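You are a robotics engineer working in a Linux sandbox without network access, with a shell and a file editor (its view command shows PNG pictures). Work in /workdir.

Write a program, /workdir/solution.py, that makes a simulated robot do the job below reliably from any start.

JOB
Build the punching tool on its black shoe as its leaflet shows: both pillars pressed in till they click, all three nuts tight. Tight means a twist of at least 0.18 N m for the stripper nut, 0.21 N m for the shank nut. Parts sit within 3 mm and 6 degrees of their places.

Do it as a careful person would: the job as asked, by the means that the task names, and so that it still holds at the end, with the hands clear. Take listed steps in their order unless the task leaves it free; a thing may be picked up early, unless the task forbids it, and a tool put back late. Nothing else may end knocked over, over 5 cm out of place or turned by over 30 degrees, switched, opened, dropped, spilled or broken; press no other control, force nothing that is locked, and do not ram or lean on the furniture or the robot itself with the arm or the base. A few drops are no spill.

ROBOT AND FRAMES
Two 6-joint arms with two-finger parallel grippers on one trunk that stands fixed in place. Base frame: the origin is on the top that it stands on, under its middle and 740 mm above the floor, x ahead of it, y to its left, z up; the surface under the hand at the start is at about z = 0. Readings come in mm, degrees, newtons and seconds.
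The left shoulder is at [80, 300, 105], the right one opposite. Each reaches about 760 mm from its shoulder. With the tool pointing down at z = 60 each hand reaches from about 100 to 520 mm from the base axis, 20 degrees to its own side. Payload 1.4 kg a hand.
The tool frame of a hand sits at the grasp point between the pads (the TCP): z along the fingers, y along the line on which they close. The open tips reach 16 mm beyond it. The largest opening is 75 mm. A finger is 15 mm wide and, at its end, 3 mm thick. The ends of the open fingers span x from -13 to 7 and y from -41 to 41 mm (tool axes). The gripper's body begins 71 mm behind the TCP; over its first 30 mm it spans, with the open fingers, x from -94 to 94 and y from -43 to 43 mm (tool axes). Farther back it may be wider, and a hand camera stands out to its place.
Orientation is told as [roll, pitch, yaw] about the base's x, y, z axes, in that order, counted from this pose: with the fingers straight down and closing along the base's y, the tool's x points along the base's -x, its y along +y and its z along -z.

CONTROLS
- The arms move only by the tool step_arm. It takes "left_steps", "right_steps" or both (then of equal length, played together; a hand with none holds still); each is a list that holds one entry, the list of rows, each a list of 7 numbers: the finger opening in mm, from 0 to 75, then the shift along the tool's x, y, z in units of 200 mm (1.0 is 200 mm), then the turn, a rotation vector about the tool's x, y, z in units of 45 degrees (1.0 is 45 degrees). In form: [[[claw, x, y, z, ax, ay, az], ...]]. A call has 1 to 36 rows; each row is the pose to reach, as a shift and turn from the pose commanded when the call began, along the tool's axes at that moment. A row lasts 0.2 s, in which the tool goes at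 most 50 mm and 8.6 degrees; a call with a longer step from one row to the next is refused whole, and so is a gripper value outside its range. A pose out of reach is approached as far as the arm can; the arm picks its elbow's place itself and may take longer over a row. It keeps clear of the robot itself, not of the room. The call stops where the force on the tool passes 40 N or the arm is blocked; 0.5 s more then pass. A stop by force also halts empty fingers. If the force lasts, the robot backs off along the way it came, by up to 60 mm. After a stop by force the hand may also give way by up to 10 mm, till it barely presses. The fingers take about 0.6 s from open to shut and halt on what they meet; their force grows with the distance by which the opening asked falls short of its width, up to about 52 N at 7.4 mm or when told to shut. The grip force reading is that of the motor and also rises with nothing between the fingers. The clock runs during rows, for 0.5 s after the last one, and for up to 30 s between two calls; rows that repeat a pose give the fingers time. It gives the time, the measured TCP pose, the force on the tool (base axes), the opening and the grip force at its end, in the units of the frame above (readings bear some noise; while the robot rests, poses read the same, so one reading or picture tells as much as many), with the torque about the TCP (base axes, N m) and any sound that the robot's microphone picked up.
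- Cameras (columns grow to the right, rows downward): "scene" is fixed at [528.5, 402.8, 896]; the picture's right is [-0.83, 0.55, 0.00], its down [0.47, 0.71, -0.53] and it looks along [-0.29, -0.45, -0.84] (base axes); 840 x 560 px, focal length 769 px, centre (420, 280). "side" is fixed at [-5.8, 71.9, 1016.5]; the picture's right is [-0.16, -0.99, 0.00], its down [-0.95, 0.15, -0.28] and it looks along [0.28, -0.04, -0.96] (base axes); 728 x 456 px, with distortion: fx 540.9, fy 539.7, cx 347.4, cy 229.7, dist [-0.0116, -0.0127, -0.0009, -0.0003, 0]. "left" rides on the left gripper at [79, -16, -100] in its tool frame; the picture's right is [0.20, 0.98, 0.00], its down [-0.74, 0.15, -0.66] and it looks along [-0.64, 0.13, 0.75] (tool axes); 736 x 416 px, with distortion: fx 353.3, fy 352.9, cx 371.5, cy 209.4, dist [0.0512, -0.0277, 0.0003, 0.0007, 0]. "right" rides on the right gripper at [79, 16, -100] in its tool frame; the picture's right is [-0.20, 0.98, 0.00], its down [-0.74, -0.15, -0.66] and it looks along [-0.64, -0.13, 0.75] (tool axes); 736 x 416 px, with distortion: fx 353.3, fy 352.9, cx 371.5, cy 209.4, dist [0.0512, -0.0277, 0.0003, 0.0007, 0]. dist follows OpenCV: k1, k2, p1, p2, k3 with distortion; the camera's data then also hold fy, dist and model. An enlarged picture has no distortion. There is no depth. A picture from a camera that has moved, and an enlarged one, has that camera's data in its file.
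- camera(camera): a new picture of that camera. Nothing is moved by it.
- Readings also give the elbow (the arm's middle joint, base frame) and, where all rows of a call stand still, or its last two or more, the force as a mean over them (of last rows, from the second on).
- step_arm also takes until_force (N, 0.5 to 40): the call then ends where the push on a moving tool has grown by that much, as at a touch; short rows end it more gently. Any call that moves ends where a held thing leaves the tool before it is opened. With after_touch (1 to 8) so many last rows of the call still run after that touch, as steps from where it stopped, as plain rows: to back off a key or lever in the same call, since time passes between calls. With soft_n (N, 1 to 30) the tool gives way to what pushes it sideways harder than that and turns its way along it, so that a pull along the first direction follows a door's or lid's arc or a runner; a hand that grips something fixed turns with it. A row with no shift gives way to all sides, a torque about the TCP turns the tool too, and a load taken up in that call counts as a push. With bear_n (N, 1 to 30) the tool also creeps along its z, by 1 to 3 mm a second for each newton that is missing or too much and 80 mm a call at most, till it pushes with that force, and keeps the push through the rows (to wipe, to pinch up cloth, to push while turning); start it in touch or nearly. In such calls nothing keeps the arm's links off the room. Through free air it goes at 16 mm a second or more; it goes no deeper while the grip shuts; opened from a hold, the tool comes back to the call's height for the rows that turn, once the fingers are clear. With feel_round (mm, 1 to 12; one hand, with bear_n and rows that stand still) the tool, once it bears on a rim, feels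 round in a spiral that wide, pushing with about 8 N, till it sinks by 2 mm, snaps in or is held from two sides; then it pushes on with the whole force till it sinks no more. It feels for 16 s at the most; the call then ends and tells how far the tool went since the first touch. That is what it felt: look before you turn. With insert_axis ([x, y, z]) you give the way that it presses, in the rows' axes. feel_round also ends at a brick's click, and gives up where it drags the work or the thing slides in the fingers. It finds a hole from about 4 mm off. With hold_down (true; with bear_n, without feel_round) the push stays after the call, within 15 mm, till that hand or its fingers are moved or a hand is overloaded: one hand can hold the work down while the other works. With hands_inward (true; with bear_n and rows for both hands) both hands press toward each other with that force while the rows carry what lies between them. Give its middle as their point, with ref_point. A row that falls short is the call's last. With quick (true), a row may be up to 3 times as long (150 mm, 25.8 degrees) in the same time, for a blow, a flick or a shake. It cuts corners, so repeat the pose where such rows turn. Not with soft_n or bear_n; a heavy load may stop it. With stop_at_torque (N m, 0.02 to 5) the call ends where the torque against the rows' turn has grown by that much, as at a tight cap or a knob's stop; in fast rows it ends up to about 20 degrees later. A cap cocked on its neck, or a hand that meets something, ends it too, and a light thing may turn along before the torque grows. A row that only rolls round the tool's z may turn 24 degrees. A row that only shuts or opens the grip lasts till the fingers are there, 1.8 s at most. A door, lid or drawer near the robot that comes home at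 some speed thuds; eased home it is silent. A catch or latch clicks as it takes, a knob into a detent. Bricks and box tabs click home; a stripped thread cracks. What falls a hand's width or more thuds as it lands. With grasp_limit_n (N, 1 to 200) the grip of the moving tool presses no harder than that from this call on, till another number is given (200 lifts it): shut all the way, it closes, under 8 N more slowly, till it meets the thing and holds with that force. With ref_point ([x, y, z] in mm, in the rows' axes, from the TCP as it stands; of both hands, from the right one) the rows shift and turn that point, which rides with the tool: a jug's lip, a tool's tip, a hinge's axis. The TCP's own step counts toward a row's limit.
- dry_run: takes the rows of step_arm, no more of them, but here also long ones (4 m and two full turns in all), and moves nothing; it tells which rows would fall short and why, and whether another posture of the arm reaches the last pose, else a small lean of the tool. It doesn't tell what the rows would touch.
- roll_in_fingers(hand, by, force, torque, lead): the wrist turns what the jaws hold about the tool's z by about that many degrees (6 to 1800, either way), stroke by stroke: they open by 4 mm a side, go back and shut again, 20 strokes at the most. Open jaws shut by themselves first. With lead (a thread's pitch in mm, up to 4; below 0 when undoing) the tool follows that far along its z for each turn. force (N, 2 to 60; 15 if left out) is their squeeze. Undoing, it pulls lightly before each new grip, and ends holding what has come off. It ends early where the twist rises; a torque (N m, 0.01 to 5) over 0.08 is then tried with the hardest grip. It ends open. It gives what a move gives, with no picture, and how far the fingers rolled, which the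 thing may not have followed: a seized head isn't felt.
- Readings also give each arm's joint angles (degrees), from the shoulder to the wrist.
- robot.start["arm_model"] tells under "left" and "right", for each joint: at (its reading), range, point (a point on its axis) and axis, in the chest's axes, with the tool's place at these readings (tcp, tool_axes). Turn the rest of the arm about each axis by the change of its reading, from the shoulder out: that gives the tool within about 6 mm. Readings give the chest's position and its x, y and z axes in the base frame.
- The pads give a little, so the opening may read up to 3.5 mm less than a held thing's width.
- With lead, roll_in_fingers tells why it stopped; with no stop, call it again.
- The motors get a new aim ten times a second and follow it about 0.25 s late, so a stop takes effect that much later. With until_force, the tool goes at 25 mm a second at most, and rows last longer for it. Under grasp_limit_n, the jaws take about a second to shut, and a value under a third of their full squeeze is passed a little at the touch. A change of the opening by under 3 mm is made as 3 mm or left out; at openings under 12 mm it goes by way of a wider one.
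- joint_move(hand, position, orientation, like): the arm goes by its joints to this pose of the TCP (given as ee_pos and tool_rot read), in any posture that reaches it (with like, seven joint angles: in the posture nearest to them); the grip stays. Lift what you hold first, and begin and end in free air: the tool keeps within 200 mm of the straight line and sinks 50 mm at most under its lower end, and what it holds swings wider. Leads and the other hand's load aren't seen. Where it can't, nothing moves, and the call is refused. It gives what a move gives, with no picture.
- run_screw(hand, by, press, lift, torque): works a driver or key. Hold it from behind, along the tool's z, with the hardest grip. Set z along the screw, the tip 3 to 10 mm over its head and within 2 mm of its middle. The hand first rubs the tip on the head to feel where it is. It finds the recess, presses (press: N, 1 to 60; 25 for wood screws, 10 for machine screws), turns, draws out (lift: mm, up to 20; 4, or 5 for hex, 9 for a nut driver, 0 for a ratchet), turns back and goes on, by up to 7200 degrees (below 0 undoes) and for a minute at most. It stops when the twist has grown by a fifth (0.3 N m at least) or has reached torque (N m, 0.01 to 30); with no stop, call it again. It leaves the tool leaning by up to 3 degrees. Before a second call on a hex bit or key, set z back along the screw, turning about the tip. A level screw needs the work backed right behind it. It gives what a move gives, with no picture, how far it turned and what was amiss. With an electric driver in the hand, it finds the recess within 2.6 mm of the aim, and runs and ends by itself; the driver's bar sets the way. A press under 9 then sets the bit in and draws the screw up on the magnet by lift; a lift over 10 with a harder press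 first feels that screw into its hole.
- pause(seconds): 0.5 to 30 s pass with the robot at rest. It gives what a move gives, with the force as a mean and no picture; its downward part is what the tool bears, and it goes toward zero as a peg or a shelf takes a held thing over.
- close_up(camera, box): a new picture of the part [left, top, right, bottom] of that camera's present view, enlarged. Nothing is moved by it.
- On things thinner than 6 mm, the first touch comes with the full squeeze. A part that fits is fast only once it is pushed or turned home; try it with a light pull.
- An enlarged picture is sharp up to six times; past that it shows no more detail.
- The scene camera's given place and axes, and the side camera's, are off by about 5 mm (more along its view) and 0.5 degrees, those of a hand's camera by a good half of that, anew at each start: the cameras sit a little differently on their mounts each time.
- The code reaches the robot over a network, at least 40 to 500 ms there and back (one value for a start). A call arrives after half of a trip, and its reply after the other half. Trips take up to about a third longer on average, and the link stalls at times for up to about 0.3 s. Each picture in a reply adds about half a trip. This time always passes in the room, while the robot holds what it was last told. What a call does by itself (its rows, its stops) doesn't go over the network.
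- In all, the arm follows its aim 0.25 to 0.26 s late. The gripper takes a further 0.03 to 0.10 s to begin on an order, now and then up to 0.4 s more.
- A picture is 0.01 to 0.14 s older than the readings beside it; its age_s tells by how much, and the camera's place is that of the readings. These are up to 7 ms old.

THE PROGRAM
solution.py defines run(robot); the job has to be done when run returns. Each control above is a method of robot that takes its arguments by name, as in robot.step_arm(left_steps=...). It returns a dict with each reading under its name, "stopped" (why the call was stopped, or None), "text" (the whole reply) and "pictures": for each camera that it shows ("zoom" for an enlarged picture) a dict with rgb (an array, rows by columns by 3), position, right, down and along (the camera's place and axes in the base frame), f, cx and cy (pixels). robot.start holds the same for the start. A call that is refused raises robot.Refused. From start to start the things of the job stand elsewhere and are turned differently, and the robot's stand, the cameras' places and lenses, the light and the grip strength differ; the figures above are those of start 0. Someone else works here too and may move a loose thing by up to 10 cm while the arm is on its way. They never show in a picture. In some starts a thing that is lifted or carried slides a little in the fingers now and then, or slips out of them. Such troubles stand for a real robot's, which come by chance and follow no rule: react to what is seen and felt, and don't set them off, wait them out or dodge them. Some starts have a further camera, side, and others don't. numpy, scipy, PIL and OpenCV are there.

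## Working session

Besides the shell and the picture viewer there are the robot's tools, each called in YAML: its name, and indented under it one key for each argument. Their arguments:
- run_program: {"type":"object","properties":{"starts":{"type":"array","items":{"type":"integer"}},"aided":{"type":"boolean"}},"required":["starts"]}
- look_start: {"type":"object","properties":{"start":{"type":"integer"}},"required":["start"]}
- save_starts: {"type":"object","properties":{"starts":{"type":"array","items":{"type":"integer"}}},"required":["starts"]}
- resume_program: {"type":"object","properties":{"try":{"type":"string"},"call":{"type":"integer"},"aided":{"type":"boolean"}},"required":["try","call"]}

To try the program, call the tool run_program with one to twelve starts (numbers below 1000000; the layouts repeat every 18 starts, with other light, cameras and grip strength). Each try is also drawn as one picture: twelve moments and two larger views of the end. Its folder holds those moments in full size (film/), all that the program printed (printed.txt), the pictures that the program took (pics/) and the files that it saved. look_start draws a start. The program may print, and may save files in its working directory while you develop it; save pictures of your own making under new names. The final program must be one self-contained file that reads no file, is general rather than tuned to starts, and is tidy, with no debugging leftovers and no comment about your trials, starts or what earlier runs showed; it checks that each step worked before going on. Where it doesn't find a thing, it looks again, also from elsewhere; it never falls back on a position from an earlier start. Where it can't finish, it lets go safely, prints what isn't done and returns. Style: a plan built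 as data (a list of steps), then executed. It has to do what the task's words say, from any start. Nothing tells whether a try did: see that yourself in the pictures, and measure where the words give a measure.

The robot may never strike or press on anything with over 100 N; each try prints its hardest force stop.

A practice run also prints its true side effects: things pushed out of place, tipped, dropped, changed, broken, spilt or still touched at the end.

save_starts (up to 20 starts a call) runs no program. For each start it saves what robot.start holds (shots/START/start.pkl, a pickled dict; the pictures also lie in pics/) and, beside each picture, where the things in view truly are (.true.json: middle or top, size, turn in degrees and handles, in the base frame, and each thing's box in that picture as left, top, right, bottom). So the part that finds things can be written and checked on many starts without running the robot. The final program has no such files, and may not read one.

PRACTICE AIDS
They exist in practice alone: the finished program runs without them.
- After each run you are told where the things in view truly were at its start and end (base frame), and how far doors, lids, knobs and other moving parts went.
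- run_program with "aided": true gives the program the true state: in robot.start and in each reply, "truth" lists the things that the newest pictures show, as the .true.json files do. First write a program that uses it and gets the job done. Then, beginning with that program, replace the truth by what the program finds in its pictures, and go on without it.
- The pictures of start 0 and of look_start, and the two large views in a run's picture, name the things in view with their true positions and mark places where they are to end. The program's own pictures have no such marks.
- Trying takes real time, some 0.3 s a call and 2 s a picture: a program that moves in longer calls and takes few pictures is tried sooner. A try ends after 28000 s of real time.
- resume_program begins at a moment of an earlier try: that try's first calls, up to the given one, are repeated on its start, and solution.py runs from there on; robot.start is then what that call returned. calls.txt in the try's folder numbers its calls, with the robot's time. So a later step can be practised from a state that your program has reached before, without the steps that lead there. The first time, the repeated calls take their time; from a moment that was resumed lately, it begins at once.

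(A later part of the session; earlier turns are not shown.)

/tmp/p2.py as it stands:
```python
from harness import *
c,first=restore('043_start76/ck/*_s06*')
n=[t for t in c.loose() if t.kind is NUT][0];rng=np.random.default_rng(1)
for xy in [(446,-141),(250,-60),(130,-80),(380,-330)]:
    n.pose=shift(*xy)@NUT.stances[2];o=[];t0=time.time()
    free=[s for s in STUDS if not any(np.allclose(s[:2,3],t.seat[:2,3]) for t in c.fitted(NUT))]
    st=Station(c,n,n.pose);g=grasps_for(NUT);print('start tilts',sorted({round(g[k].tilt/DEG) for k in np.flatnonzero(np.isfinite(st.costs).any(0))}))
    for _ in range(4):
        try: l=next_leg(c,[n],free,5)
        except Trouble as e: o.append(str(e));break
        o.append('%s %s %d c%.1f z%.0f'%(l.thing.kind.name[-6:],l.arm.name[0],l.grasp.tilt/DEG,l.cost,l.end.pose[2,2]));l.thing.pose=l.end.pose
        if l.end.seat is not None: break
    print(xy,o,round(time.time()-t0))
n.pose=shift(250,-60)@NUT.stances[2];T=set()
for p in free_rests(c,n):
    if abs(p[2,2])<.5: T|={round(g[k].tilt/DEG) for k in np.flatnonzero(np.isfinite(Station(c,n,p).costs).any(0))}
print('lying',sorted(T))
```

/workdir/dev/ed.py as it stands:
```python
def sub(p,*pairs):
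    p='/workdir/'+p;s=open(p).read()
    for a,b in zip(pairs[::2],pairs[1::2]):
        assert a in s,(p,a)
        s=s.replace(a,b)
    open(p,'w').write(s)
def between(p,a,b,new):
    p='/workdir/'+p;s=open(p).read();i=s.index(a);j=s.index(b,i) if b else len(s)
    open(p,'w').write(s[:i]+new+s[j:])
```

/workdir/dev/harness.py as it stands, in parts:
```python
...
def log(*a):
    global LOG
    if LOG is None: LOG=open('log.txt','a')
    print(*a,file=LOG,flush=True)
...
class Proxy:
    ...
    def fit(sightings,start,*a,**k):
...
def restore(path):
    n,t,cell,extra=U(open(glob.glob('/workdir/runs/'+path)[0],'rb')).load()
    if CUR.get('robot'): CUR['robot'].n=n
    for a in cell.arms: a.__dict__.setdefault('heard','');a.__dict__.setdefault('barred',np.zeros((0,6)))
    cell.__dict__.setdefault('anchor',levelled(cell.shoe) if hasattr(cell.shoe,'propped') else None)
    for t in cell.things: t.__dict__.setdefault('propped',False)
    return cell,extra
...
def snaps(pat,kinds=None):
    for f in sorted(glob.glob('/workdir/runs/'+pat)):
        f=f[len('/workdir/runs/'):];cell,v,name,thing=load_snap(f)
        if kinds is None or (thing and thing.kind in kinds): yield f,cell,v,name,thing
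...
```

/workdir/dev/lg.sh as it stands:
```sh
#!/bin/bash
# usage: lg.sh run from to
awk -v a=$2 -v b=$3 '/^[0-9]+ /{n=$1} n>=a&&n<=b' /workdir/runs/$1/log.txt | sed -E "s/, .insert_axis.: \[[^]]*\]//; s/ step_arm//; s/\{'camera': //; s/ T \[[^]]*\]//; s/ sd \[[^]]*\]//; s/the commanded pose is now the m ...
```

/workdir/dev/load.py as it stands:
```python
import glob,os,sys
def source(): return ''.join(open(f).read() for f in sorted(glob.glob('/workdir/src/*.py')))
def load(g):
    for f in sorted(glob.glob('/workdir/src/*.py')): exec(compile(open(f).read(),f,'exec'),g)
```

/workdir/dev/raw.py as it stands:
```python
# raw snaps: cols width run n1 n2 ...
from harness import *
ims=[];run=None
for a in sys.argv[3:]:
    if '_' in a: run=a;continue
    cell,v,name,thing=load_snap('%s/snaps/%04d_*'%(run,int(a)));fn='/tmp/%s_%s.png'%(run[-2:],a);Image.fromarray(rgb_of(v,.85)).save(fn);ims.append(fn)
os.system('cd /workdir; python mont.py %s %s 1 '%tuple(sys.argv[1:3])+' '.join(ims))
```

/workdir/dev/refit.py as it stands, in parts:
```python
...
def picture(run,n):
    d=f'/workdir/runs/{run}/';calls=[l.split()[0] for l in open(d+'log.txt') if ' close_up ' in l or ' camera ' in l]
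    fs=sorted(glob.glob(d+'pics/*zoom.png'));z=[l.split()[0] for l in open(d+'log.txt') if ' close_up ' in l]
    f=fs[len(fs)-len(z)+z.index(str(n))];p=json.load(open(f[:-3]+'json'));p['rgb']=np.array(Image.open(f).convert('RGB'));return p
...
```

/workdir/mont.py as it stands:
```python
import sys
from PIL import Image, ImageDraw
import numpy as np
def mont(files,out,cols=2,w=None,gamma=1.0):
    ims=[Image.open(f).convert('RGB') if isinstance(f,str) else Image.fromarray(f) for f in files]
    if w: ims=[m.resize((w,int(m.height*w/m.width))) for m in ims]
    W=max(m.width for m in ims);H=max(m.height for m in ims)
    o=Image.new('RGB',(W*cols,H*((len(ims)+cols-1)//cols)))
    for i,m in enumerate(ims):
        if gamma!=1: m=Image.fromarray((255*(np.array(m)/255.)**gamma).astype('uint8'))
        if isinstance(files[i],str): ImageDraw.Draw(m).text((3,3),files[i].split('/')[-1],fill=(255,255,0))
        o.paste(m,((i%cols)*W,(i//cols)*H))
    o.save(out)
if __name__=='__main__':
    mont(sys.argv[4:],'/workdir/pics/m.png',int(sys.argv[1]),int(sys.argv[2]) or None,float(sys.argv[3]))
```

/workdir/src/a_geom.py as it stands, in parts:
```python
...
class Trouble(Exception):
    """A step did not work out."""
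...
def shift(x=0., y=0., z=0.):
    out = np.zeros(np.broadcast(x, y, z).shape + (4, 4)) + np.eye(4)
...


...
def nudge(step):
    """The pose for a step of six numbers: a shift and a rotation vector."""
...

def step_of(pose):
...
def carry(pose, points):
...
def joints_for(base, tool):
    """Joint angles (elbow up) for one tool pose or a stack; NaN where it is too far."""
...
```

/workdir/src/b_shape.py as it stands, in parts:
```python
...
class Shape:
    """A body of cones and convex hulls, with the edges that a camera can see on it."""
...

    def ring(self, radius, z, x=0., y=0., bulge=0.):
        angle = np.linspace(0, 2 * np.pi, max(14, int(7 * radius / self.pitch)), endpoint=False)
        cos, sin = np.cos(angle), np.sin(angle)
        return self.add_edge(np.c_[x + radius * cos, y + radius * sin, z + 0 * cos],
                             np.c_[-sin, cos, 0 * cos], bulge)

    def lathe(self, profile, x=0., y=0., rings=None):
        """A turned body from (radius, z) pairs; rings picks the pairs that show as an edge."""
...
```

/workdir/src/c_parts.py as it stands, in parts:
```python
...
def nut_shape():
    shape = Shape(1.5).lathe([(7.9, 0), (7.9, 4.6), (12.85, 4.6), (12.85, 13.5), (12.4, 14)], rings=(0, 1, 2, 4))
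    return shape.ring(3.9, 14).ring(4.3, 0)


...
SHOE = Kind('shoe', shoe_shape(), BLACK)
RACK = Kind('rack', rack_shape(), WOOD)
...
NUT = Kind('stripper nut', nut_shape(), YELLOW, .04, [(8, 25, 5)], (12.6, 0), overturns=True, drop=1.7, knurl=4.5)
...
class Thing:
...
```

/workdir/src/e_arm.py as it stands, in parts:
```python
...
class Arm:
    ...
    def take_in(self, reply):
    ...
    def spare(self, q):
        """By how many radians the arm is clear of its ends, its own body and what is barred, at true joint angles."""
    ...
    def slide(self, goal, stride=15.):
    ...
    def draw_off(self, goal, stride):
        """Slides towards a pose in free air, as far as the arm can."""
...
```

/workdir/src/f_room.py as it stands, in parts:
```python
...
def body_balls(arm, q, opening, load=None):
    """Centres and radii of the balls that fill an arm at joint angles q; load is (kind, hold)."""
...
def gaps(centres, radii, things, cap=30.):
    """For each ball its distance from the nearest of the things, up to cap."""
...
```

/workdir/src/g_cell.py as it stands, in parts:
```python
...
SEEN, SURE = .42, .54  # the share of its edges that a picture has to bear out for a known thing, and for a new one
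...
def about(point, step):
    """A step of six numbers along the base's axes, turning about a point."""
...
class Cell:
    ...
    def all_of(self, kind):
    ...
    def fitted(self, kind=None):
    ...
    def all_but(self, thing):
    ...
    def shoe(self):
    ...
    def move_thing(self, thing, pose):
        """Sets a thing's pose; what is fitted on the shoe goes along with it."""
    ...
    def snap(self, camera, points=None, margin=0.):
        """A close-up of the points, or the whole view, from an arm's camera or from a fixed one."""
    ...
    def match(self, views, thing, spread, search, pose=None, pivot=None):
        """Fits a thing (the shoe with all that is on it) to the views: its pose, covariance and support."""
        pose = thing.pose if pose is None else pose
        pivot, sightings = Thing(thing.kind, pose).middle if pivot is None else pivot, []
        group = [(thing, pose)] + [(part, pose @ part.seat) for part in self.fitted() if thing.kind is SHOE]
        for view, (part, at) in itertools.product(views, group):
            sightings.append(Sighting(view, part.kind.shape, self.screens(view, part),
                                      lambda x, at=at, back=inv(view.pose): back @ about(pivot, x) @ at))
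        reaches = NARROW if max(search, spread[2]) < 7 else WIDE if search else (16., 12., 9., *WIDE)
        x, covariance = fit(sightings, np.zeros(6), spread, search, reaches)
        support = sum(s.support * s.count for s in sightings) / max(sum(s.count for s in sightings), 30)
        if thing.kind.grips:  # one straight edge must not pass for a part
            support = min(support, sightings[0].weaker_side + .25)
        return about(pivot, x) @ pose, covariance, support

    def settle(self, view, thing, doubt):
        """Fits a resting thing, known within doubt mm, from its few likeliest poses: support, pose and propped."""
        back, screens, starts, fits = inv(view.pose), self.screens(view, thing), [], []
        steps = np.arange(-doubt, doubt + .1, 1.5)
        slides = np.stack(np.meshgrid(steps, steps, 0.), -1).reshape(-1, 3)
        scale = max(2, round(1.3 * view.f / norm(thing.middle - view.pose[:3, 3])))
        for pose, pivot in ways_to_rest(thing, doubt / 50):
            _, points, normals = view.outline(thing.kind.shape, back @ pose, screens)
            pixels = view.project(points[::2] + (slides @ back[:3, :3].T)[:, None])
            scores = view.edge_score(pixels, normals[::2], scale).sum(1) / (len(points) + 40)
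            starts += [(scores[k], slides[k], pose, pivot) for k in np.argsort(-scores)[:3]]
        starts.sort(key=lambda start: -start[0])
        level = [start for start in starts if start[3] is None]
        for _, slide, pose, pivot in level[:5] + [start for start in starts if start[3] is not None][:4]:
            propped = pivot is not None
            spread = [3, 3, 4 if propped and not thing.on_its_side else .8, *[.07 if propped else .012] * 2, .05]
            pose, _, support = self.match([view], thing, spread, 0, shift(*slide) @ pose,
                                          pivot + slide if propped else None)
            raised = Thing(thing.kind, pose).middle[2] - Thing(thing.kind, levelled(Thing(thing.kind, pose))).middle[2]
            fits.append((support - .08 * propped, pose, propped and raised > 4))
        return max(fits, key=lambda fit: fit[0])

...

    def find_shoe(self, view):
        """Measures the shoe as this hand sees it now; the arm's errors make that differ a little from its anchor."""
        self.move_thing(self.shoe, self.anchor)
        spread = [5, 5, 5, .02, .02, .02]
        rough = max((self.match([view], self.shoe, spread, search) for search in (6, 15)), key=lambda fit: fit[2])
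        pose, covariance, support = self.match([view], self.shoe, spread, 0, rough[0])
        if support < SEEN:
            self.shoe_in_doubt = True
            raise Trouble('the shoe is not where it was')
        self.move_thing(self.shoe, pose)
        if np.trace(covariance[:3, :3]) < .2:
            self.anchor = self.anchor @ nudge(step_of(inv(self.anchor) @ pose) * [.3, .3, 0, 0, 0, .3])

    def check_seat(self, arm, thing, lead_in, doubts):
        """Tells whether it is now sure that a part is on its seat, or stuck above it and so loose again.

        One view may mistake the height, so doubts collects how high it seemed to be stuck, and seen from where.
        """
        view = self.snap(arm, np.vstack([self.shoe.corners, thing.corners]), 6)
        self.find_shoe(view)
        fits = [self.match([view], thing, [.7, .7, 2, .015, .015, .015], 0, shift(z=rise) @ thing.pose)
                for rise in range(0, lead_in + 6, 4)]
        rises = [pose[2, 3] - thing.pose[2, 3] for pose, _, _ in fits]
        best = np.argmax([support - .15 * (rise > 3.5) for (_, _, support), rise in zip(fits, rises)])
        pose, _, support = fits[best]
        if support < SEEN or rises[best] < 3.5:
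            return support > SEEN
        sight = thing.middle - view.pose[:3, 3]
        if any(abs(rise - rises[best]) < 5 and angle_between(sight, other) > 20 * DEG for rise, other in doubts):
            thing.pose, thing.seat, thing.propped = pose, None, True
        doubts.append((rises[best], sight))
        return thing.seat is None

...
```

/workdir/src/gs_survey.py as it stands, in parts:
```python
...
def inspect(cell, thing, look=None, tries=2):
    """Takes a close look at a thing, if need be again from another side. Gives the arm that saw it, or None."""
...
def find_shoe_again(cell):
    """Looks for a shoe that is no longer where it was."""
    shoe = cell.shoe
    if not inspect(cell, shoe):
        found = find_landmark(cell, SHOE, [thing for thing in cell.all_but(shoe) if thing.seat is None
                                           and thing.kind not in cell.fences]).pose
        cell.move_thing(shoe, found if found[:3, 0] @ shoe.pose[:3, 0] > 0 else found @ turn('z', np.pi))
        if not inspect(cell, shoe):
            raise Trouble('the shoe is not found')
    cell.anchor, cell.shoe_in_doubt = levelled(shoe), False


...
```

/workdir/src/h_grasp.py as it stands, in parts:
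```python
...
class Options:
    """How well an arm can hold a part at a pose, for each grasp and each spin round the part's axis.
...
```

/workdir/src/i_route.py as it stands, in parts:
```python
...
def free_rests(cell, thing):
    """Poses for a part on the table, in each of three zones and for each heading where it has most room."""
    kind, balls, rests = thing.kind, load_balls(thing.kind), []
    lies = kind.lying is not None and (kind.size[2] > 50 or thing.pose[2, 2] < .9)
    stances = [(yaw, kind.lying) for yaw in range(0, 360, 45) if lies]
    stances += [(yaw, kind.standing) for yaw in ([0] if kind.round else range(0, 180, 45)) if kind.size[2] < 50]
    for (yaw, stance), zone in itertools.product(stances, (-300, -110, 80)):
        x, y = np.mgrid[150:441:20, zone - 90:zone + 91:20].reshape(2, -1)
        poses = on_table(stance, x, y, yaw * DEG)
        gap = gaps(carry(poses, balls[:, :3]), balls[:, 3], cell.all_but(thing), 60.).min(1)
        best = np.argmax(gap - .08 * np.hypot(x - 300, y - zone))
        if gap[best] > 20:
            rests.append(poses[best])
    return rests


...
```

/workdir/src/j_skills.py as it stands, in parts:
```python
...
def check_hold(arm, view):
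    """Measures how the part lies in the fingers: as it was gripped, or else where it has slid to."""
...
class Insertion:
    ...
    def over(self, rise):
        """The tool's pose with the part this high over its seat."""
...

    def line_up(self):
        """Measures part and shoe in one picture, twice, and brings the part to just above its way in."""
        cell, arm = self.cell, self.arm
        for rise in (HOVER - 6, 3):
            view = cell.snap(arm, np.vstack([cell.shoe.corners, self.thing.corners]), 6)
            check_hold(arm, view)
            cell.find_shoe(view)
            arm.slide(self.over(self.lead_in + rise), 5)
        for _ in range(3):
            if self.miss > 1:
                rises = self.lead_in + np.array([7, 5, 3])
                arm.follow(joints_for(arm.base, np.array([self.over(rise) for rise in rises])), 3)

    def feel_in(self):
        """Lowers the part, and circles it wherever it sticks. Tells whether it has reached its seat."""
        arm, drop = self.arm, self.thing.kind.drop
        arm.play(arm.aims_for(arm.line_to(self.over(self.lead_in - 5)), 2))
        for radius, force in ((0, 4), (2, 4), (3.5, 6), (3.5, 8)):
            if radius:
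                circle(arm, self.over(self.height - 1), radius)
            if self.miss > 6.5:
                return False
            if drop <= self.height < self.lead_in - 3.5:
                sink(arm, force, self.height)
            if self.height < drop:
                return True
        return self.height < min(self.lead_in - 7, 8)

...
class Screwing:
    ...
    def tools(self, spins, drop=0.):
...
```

```bash
cd /workdir; cat > /tmp/e.py <<'E'
from ed import *
sub('src/b_shape.py','''    def ring(self, radius, z, x=0., y=0., bulge=0.):
        angle = np.linspace(0, 2 * np.pi, max(14, int(7 * radius / self.pitch)), endpoint=False)
''','''    def ring(self, radius, z, x=0., y=0., bulge=0., weight=1):
        angle = np.linspace(0, 2 * np.pi, weight * max(14, int(7 * radius / self.pitch)), endpoint=False)
''')
sub('src/c_parts.py','''    shape = Shape(1.5).lathe([(7.9, 0), (7.9, 4.6), (12.85, 4.6), (12.85, 13.5), (12.4, 14)], rings=(0, 1, 2, 4))
    return shape.ring(3.9, 14).ring(4.3, 0)
''','''    """The edge of its boss counts most, since only that tells its underside from its top."""
    shape = Shape(1.5).lathe([(7.9, 0), (7.9, 4.6), (12.85, 4.6), (12.85, 13.5), (12.4, 14)], rings=(1, 2, 4))
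    return shape.ring(3.9, 14).ring(4.3, 0).ring(7.9, 0, weight=4)
''')
sub('src/g_cell.py',"fits.append((support - .08 * propped, pose, propped and raised > 4))",
"fits.append((support + .08 * (pose[2, 2] < -.9) - .08 * propped, pose, propped and raised > 4))",
'''        if thing.kind.grips:  # one straight edge must not pass for a part
            support = min(support, sightings[0].weaker_side + .25)
''','''        if thing.kind.grips or thing.kind is RACK:  # the edge of something else must not pass for the whole
            support = min(support, sightings[0].weaker_side + (.25 if thing.kind.grips else .1))
''')
between('src/g_cell.py','    def find_shoe(self, view):','    def check_seat','''    def find_shoe(self, view):
        """Measures the shoe as this hand sees it now; the arm's errors make that differ a little from its anchor."""
        self.move_thing(self.shoe, self.anchor)
        spread = [5, 5, 4, .02, .02, .02]
        rough = max((self.match([view], self.shoe, spread, search) for search in (6, 15)), key=lambda fit: fit[2])
        pose, covariance, support = self.match([view], self.shoe, np.divide(spread, 2), 0, rough[0])
        if support < SEEN:
            self.shoe_in_doubt = True
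            raise Trouble('the shoe is not where it was')
        self.move_thing(self.shoe, pose)
        if np.trace(covariance[:3, :3]) < .2:
            self.anchor = self.anchor @ nudge(step_of(inv(self.anchor) @ pose) * [.3, .3, 0, 0, 0, .3])

    def follow_shoe(self, view):
        """Corrects the shoe's place after a short move of the hand, from the little that it may see of it now."""
        pose, _, support = self.match([view], self.shoe, [.7, .7, .1, .001, .001, .002], 3)
        if support > SEEN:
            self.move_thing(self.shoe, pose)

''')
sub('src/i_route.py','''    stances = [(yaw, kind.lying) for yaw in range(0, 360, 45) if lies]
''','''    short = 7.5 * DEG * (thing.pose[2, 2] < -.9)  # from its head, the hand cannot turn a part quite onto its side
    stances = [(yaw, about(kind.lying[2, 3] * UP, [0, 0, 0, 0, short, 0]) @ kind.lying)
               for yaw in range(0, 360, 45) if lies]
''')
between('src/j_skills.py','    def line_up(self):','        for _ in range(3):\n            if self.miss > 1','''    def look(self, measure_shoe):
        """Measures the part and the shoe in one picture."""
        view = self.cell.snap(self.arm, np.vstack([self.cell.shoe.corners, self.thing.corners]), 6)
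        check_hold(self.arm, view)
        measure_shoe(view)

    def line_up(self):
        """Brings the part to just above its way in, by two looks. A part that hides the shoe is first held aside."""
        cell, arm, hides = self.cell, self.arm, self.thing.kind.size[0] >= SHOE.size[0]
        if hides:
            arm.draw_off(self.over(self.lead_in + HOVER) @ shift(y=-3 * CAMERA_Y[arm.name]), 12)
        self.look(cell.find_shoe)
        arm.slide(self.over(self.lead_in + HOVER - 6), 8 if hides else 5)
        self.look(cell.follow_shoe if hides else cell.find_shoe)
        arm.slide(self.over(self.lead_in + 3), 5)
''')
sub('src/j_skills.py',"min(self.lead_in - 7, 8)","min(self.lead_in - 7, self.lead_in / 2.5, 14)")
sub('src/gs_survey.py','''    if not inspect(cell, shoe):
        found''','''    look = functools.partial(cell.look_at, thing=shoe, doubt=16, enough=(SEEN + SURE) / 2)
    if not inspect(cell, shoe, look, tries=3):
        found''','''        if not inspect(cell, shoe):
            raise''','''        if not inspect(cell, shoe, look, tries=3):
            raise''')
E
dev/py /tmp/e.py; dev/py /tmp/p2.py;  cat > /tmp/p.py <<'E'
from harness import *
o=[]
for f,cell,v,name,thing in snaps('0[34][0389]_*/snaps/*look_at*',(NUT,)):
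    m=thing.middle;r=[]
    for st in (NUT.stances[0],NUT.stances[2]):
        keep=NUT.stances;NUT.stances=[st];t=Thing(NUT,shift(m[0],m[1])@st);cell.things[cell.things.index(thing)]=t;thing=t
        r.append(cell.settle(v,t,12)[0]);NUT.stances=keep
    o.append((r[1]-r[0],max(r),'%s/%s'%(f[9:11],f.split('/')[-1][1:4])))
print(len(o),' | '.join('%.2f %.2f %s'%x for x in sorted(o)[-12:]))
E
dev/py /tmp/p.py
```

```text
start tilts [135]
(446, -141) ['er nut l 135 c8.9 z-0', 'er nut r 52 c7.0 z1'] 3
start tilts [135]
(250, -60) ['er nut l 135 c8.8 z-0', 'er nut r 52 c7.0 z1'] 3
start tilts [135]
(130, -80) ['er nut l 135 c9.0 z-0', 'er nut r 52 c7.0 z1'] 2
start tilts [135]
(380, -330) ['er nut r 135 c9.0 z-0', 'er nut r 97 c1.5 z0', 'er nut r 52 c7.1 z1'] 5
lying [-135, -128, -120, -112, -105, -98, -90, -82, -75, -68, -60, 52, 60, 68, 75, 82, 90, 98, 105, 112, 120, 128, 135]
73 -0.15 0.84 59/118 | -0.14 0.64 56/249 | -0.10 0.74 59/208 | -0.04 0.27 42/412 | -0.03 0.64 42/421 | 0.12 0.87 58/318 | 0.15 0.93 79/514 | 0.19 1.00 58/314 | 0.23 0.82 76/326 | 0.27 0.96 79/518 | 0.31 0.88 76/330 | 0.38 0.70 42/415
```

```bash
cd /workdir; dev/lg.sh 043_start64 548 583 170 | grep -E "LEG|fit|>>|VET"; dev/lg.sh 043_start81 366 374 170 | grep -E "LEG|fit|>>|VET"; cat > /tmp/p.py <<'E'
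from harness import *
for pat in ('043_start64/ck/0556*','043_start64/ck/0583*','043_start81/ck/0374*'):
    c,_=restore(pat);arm=[a for a in c.arms if a.held][0];g=arm.grasp;others=c.all_but(arm.held)
    for seat in BORES:
        if any(np.allclose(seat[:2,3],t.seat[:2,3]) for t in c.fitted(PILLAR)): continue
        o=Options(arm,[g],c.shoe.pose@seat,others,29,True);t=o.tools[0];q=joints_for(arm.base,np.array([t,shift(z=29)@t]));sp=arm.spare(q).min(0)
        print(pat,g.tilt/DEG,g.hand[:3,3],len(arm.barred),'spare',(sp[sp>-.1]/DEG).round(1),'gap',[round(gaps(*body_balls(arm,q[:,k],25),others).min(),1) for k in np.flatnonzero(sp>-.1)])
c,_=restore('043_start76/ck/0608*');L=c.all_of(LEAFLET)[0];print('leaflet',L.pose[:2,3],np.degrees(np.arctan2(L.pose[1,0],L.pose[0,0])),'face middle',carry(L.pose,np.array([[75,0,133.]])))
c2,_=restore('043_start76/ck/0612*');a=c2.arms[1]
for s in np.linspace(0,1,6):
    q=c.arms[1].joints*(1-s)+s*a.joints;ce,r=body_balls(a,q,38);g=gaps(ce,r,[L],99.);print((q/DEG).round(),g.min().round(1),r[g.argmin()],ce[g.argmin()].round())
E
dev/py /tmp/p.py
```

```text
   fit [ 0.21  1.   -0.18] [ 0.01 -0.21  0.04] sup [(np.float32(0.95), 105)]
   fit [ 0.13  0.98 -0.1 ] [ 0.01 -0.27  0.04] sup [(np.float32(0.95), 104)]
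556 VET right hand would fall short: row 28, 29, 30, 31 (row 28: the arm would meet the robot's body; short by 4.0 mm and 6.0 degrees; no clear posture reaches the last p
>> ! 10 556 the right hand has no room to hold the pillar mount/attempt/insert/init
   fit [ 0.22  1.04 -0.09] [-0.01 -0.13 -0.07] sup [(np.float32(0.93), 106)]
   fit [0.15 1.01 0.03] [-0.01 -0.16 -0.05] sup [(np.float32(0.94), 106)]
LEG pillar right tilt 52 cost 11.5 seat 11s
   fit [-0.49 -2.1  -2.49] [ 0.04 -0.51  0.17] sup [(np.float32(0.73), 99)]
   fit [-0.6  -1.95 -2.59] [-0.01 -0.72 -0.04] sup [(np.float32(0.71), 100)]
583 VET right hand would fall short: row 33, 34, 35, 36 (row 33: the arm would meet the robot's body; short by 5.0 mm and 8.0 degrees; no clear posture reaches the last p
>> ! 10 583 the right hand has no room to hold the pillar mount/attempt/insert/init
   fit [ 0.77 -0.36 -1.02] [0.05 0.   0.68] sup [(np.float32(0.91), 100)]
   fit [ 0.86 -0.33 -1.12] [0.05 0.05 0.66] sup [(np.float32(0.9), 100)]
374 VET right hand would fall short: row 21, 22, 23, 24, 25, 26, 27 (row 21: the arm would meet the robot's body; short by 5.0 mm and 4.0 degrees; no clear posture reache
>> ! 8 374 the right hand has no room to hold the pillar mount/attempt/insert/init
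043_start64/ck/0556* 59.99999999999999 [ 7.79  0.   66.5 ] 2 spare [-2.8 -4.5  0.7 10.1  5.  -2.2] gap [np.float64(3.9), np.float64(15.3), np.float64(-8.9), np.float64(-10.1), np.float64(-2.1), np.float64(-23.2)]
043_start64/ck/0583* 52.5 [ 7.14  0.   67.48] 4 spare [-1.9 -2.1  1.1  8.8  7.3  0.8 -5.2] gap [np.float64(2.4), np.float64(28.1), np.float64(-2.8), np.float64(-2.8), np.float64(-2.1), np.float64(-23.6), np.float64(-28.6)]
043_start81/ck/0374* 75.0 [ 8.69  0.   80.33] 2 spare [-1.4 -5.6 15.6  6. ] gap [np.float64(10.6), np.float64(-12.1), np.float64(-6.5), np.float64(-6.3)]
043_start81/ck/0374* 75.0 [ 8.69  0.   80.33] 2 spare [ 3.5 14.3 -4.4] gap [np.float64(-33.4), np.float64(-11.7), np.float64(-9.0)]
leaflet [ 494.63 -216.75] 8.958869235832971 face middle [[ 568.72 -205.07  133.  ]]
[ 55.   4. 110.  63.  20. -97.] 99.0 1.4 [ 277. -119.  110.]
[ 56.  15.  95.  65.  22. -99.] 99.0 1.4 [314. -70. 120.]
[  56.   27.   80.   68.   23. -102.] 99.0 1.4 [348. -24. 122.]
[  56.   38.   65.   70.   25. -105.] 73.5 1.4 [427.  45. 106.]
[  57.   49.   50.   72.   26. -108.] 56.4 1.4 [439.  44.  92.]
[  57.   60.   35.   75.   28. -111.] 65.7 25.0 [467.  76. 217.]
```

```bash
cd /workdir; cat > dev/near.py <<'E'
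# nearest approach of the arm to a kind of thing at the ends of calls: run kindname limit
from harness import *
run=sys.argv[1];c,_=restore(run+'/ck/*_s02.pkl');T=[t for t in c.things if sys.argv[2] in t.kind.name];o=[]
for l in open('/workdir/runs/%s/log.txt'%run):
    m=re.match(r'(\d+) step_arm (\w+) .*?(\[[-\d., ]+\]) (\[[-\d., ]+\]) F (\[[-\d., ]+\]).* w ([\d.]+)',l)
    if not m: continue
    arm=c.arms[m[2]=='right'];arm.take_in({m[2]+'_ee_pos':eval(m[3]),m[2]+'_tool_rot':eval(m[4]),m[2]+'_width':float(m[6]),m[2]+'_force':eval(m[5])})
    ce,r=body_balls(arm,arm.joints,arm.width);g=gaps(ce,r,T,99.)
    if g.min()<float(sys.argv[3]): print(m[1],m[2],g.min().round(1),'r',r[g.argmin()],ce[g.argmin()].round(),m[5])
E
dev/py near.py 043_start76 leaflet 22; ls -d runs/*start42; dev/py raw.py 3 500 038_start42 412 415 421
```

```text
332 right 11.4 r 1.4 [ 470. -131.    7.] [-0.1, 1.9, 4.7]
333 right 20.2 r 1.4 [ 461. -138.    7.] [1.6, 1.9, 2.8]
479 left 4.7 r 1.4 [467.  -2.  22.] [-0.4, 1.3, 4.4]
480 left 11.2 r 1.4 [463.   3.  31.] [1.1, -1.2, 5.2]
492 left 3.4 r 1.4 [464.  -4.  13.] [-1.6, 1.1, 0.3]
493 left 5.4 r 1.4 [463.  -2.  12.] [0.0, 0.5, -0.1]
495 left 16.3 r 1.4 [473.   9.  60.] [-1.2, 1.4, -2.6]
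runs/029_start42
runs/030_start42
runs/034_start42
runs/035_start42
runs/036_start42
runs/037_start42
runs/038_start42Traceback (most recent call last):
  File "/workdir/dev/raw.py", line 6, in <module>
    cell,v,name,thing=load_snap('%s/snaps/%04d_*'%(run,int(a)));fn='/tmp/%s_%s.png'%(run[-2:],a);Image.fromarray(rgb_of(v,.85)).save(fn);ims.append(fn)
                      ~~~~~~~~~^^^^^^^^^^^^^^^^^^^^^^^^^^^^^^^^
  File "/workdir/dev/harness.py", line 123, in load_snap
    cell,v,png,name,thing=U(open(glob.glob('/workdir/runs/'+path)[0],'rb')).load()
                                 ~~~~~~~~~~~~~~~~~~~~~~~~~~~~~~~~^^^
IndexError: list index out of range
```

View /workdir/pics/m.png

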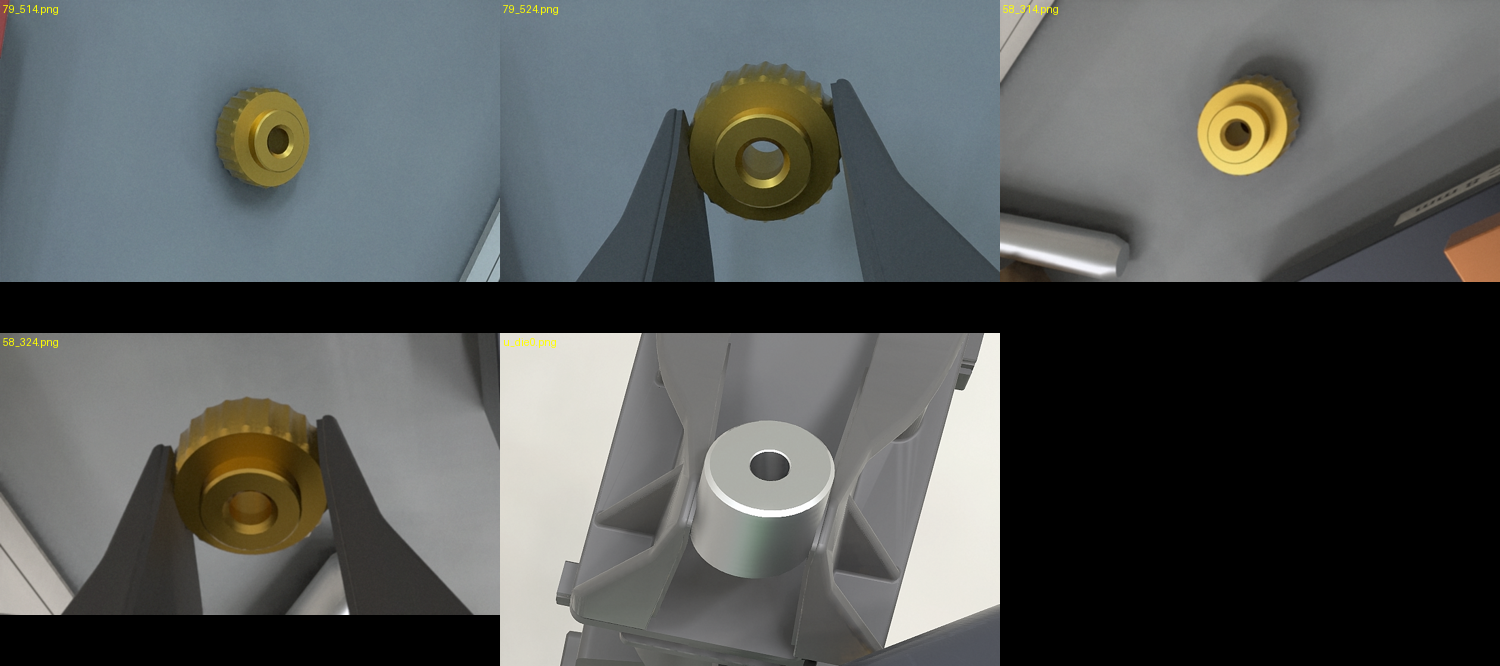

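```bash
cd /workdir && ls && wc -l src/*.py && cat solution.py && cat dev/load.py && ls runs | tail -20
```

```text
__pycache__
dev
mont.py
pics
runs
shots
solution.py
src
start0
   158 src/a_geom.py
   111 src/b_shape.py
   140 src/c_parts.py
   220 src/d_view.py
   236 src/e_arm.py
    96 src/f_room.py
   328 src/g_cell.py
   260 src/gs_survey.py
    73 src/h_grasp.py
    83 src/i_route.py
   335 src/j_skills.py
   121 src/k_plan.py
  2161 total
import sys;sys.path.insert(0,'/workdir/dev')
from harness import *
def run(robot): drive(robot)
import glob,os,sys
def source(): return ''.join(open(f).read() for f in sorted(glob.glob('/workdir/src/*.py')))
def load(g):
    for f in sorted(glob.glob('/workdir/src/*.py')): exec(compile(open(f).read(),f,'exec'),g)
036_start42
037_start42
038_start42
039_start56
039_start57
040_start58
040_start59
040_start60
040_start61
040_start62
040_start63
041_start7
042_start62
043_start64
043_start65
043_start75
043_start76
043_start79
043_start81
044_start65
```

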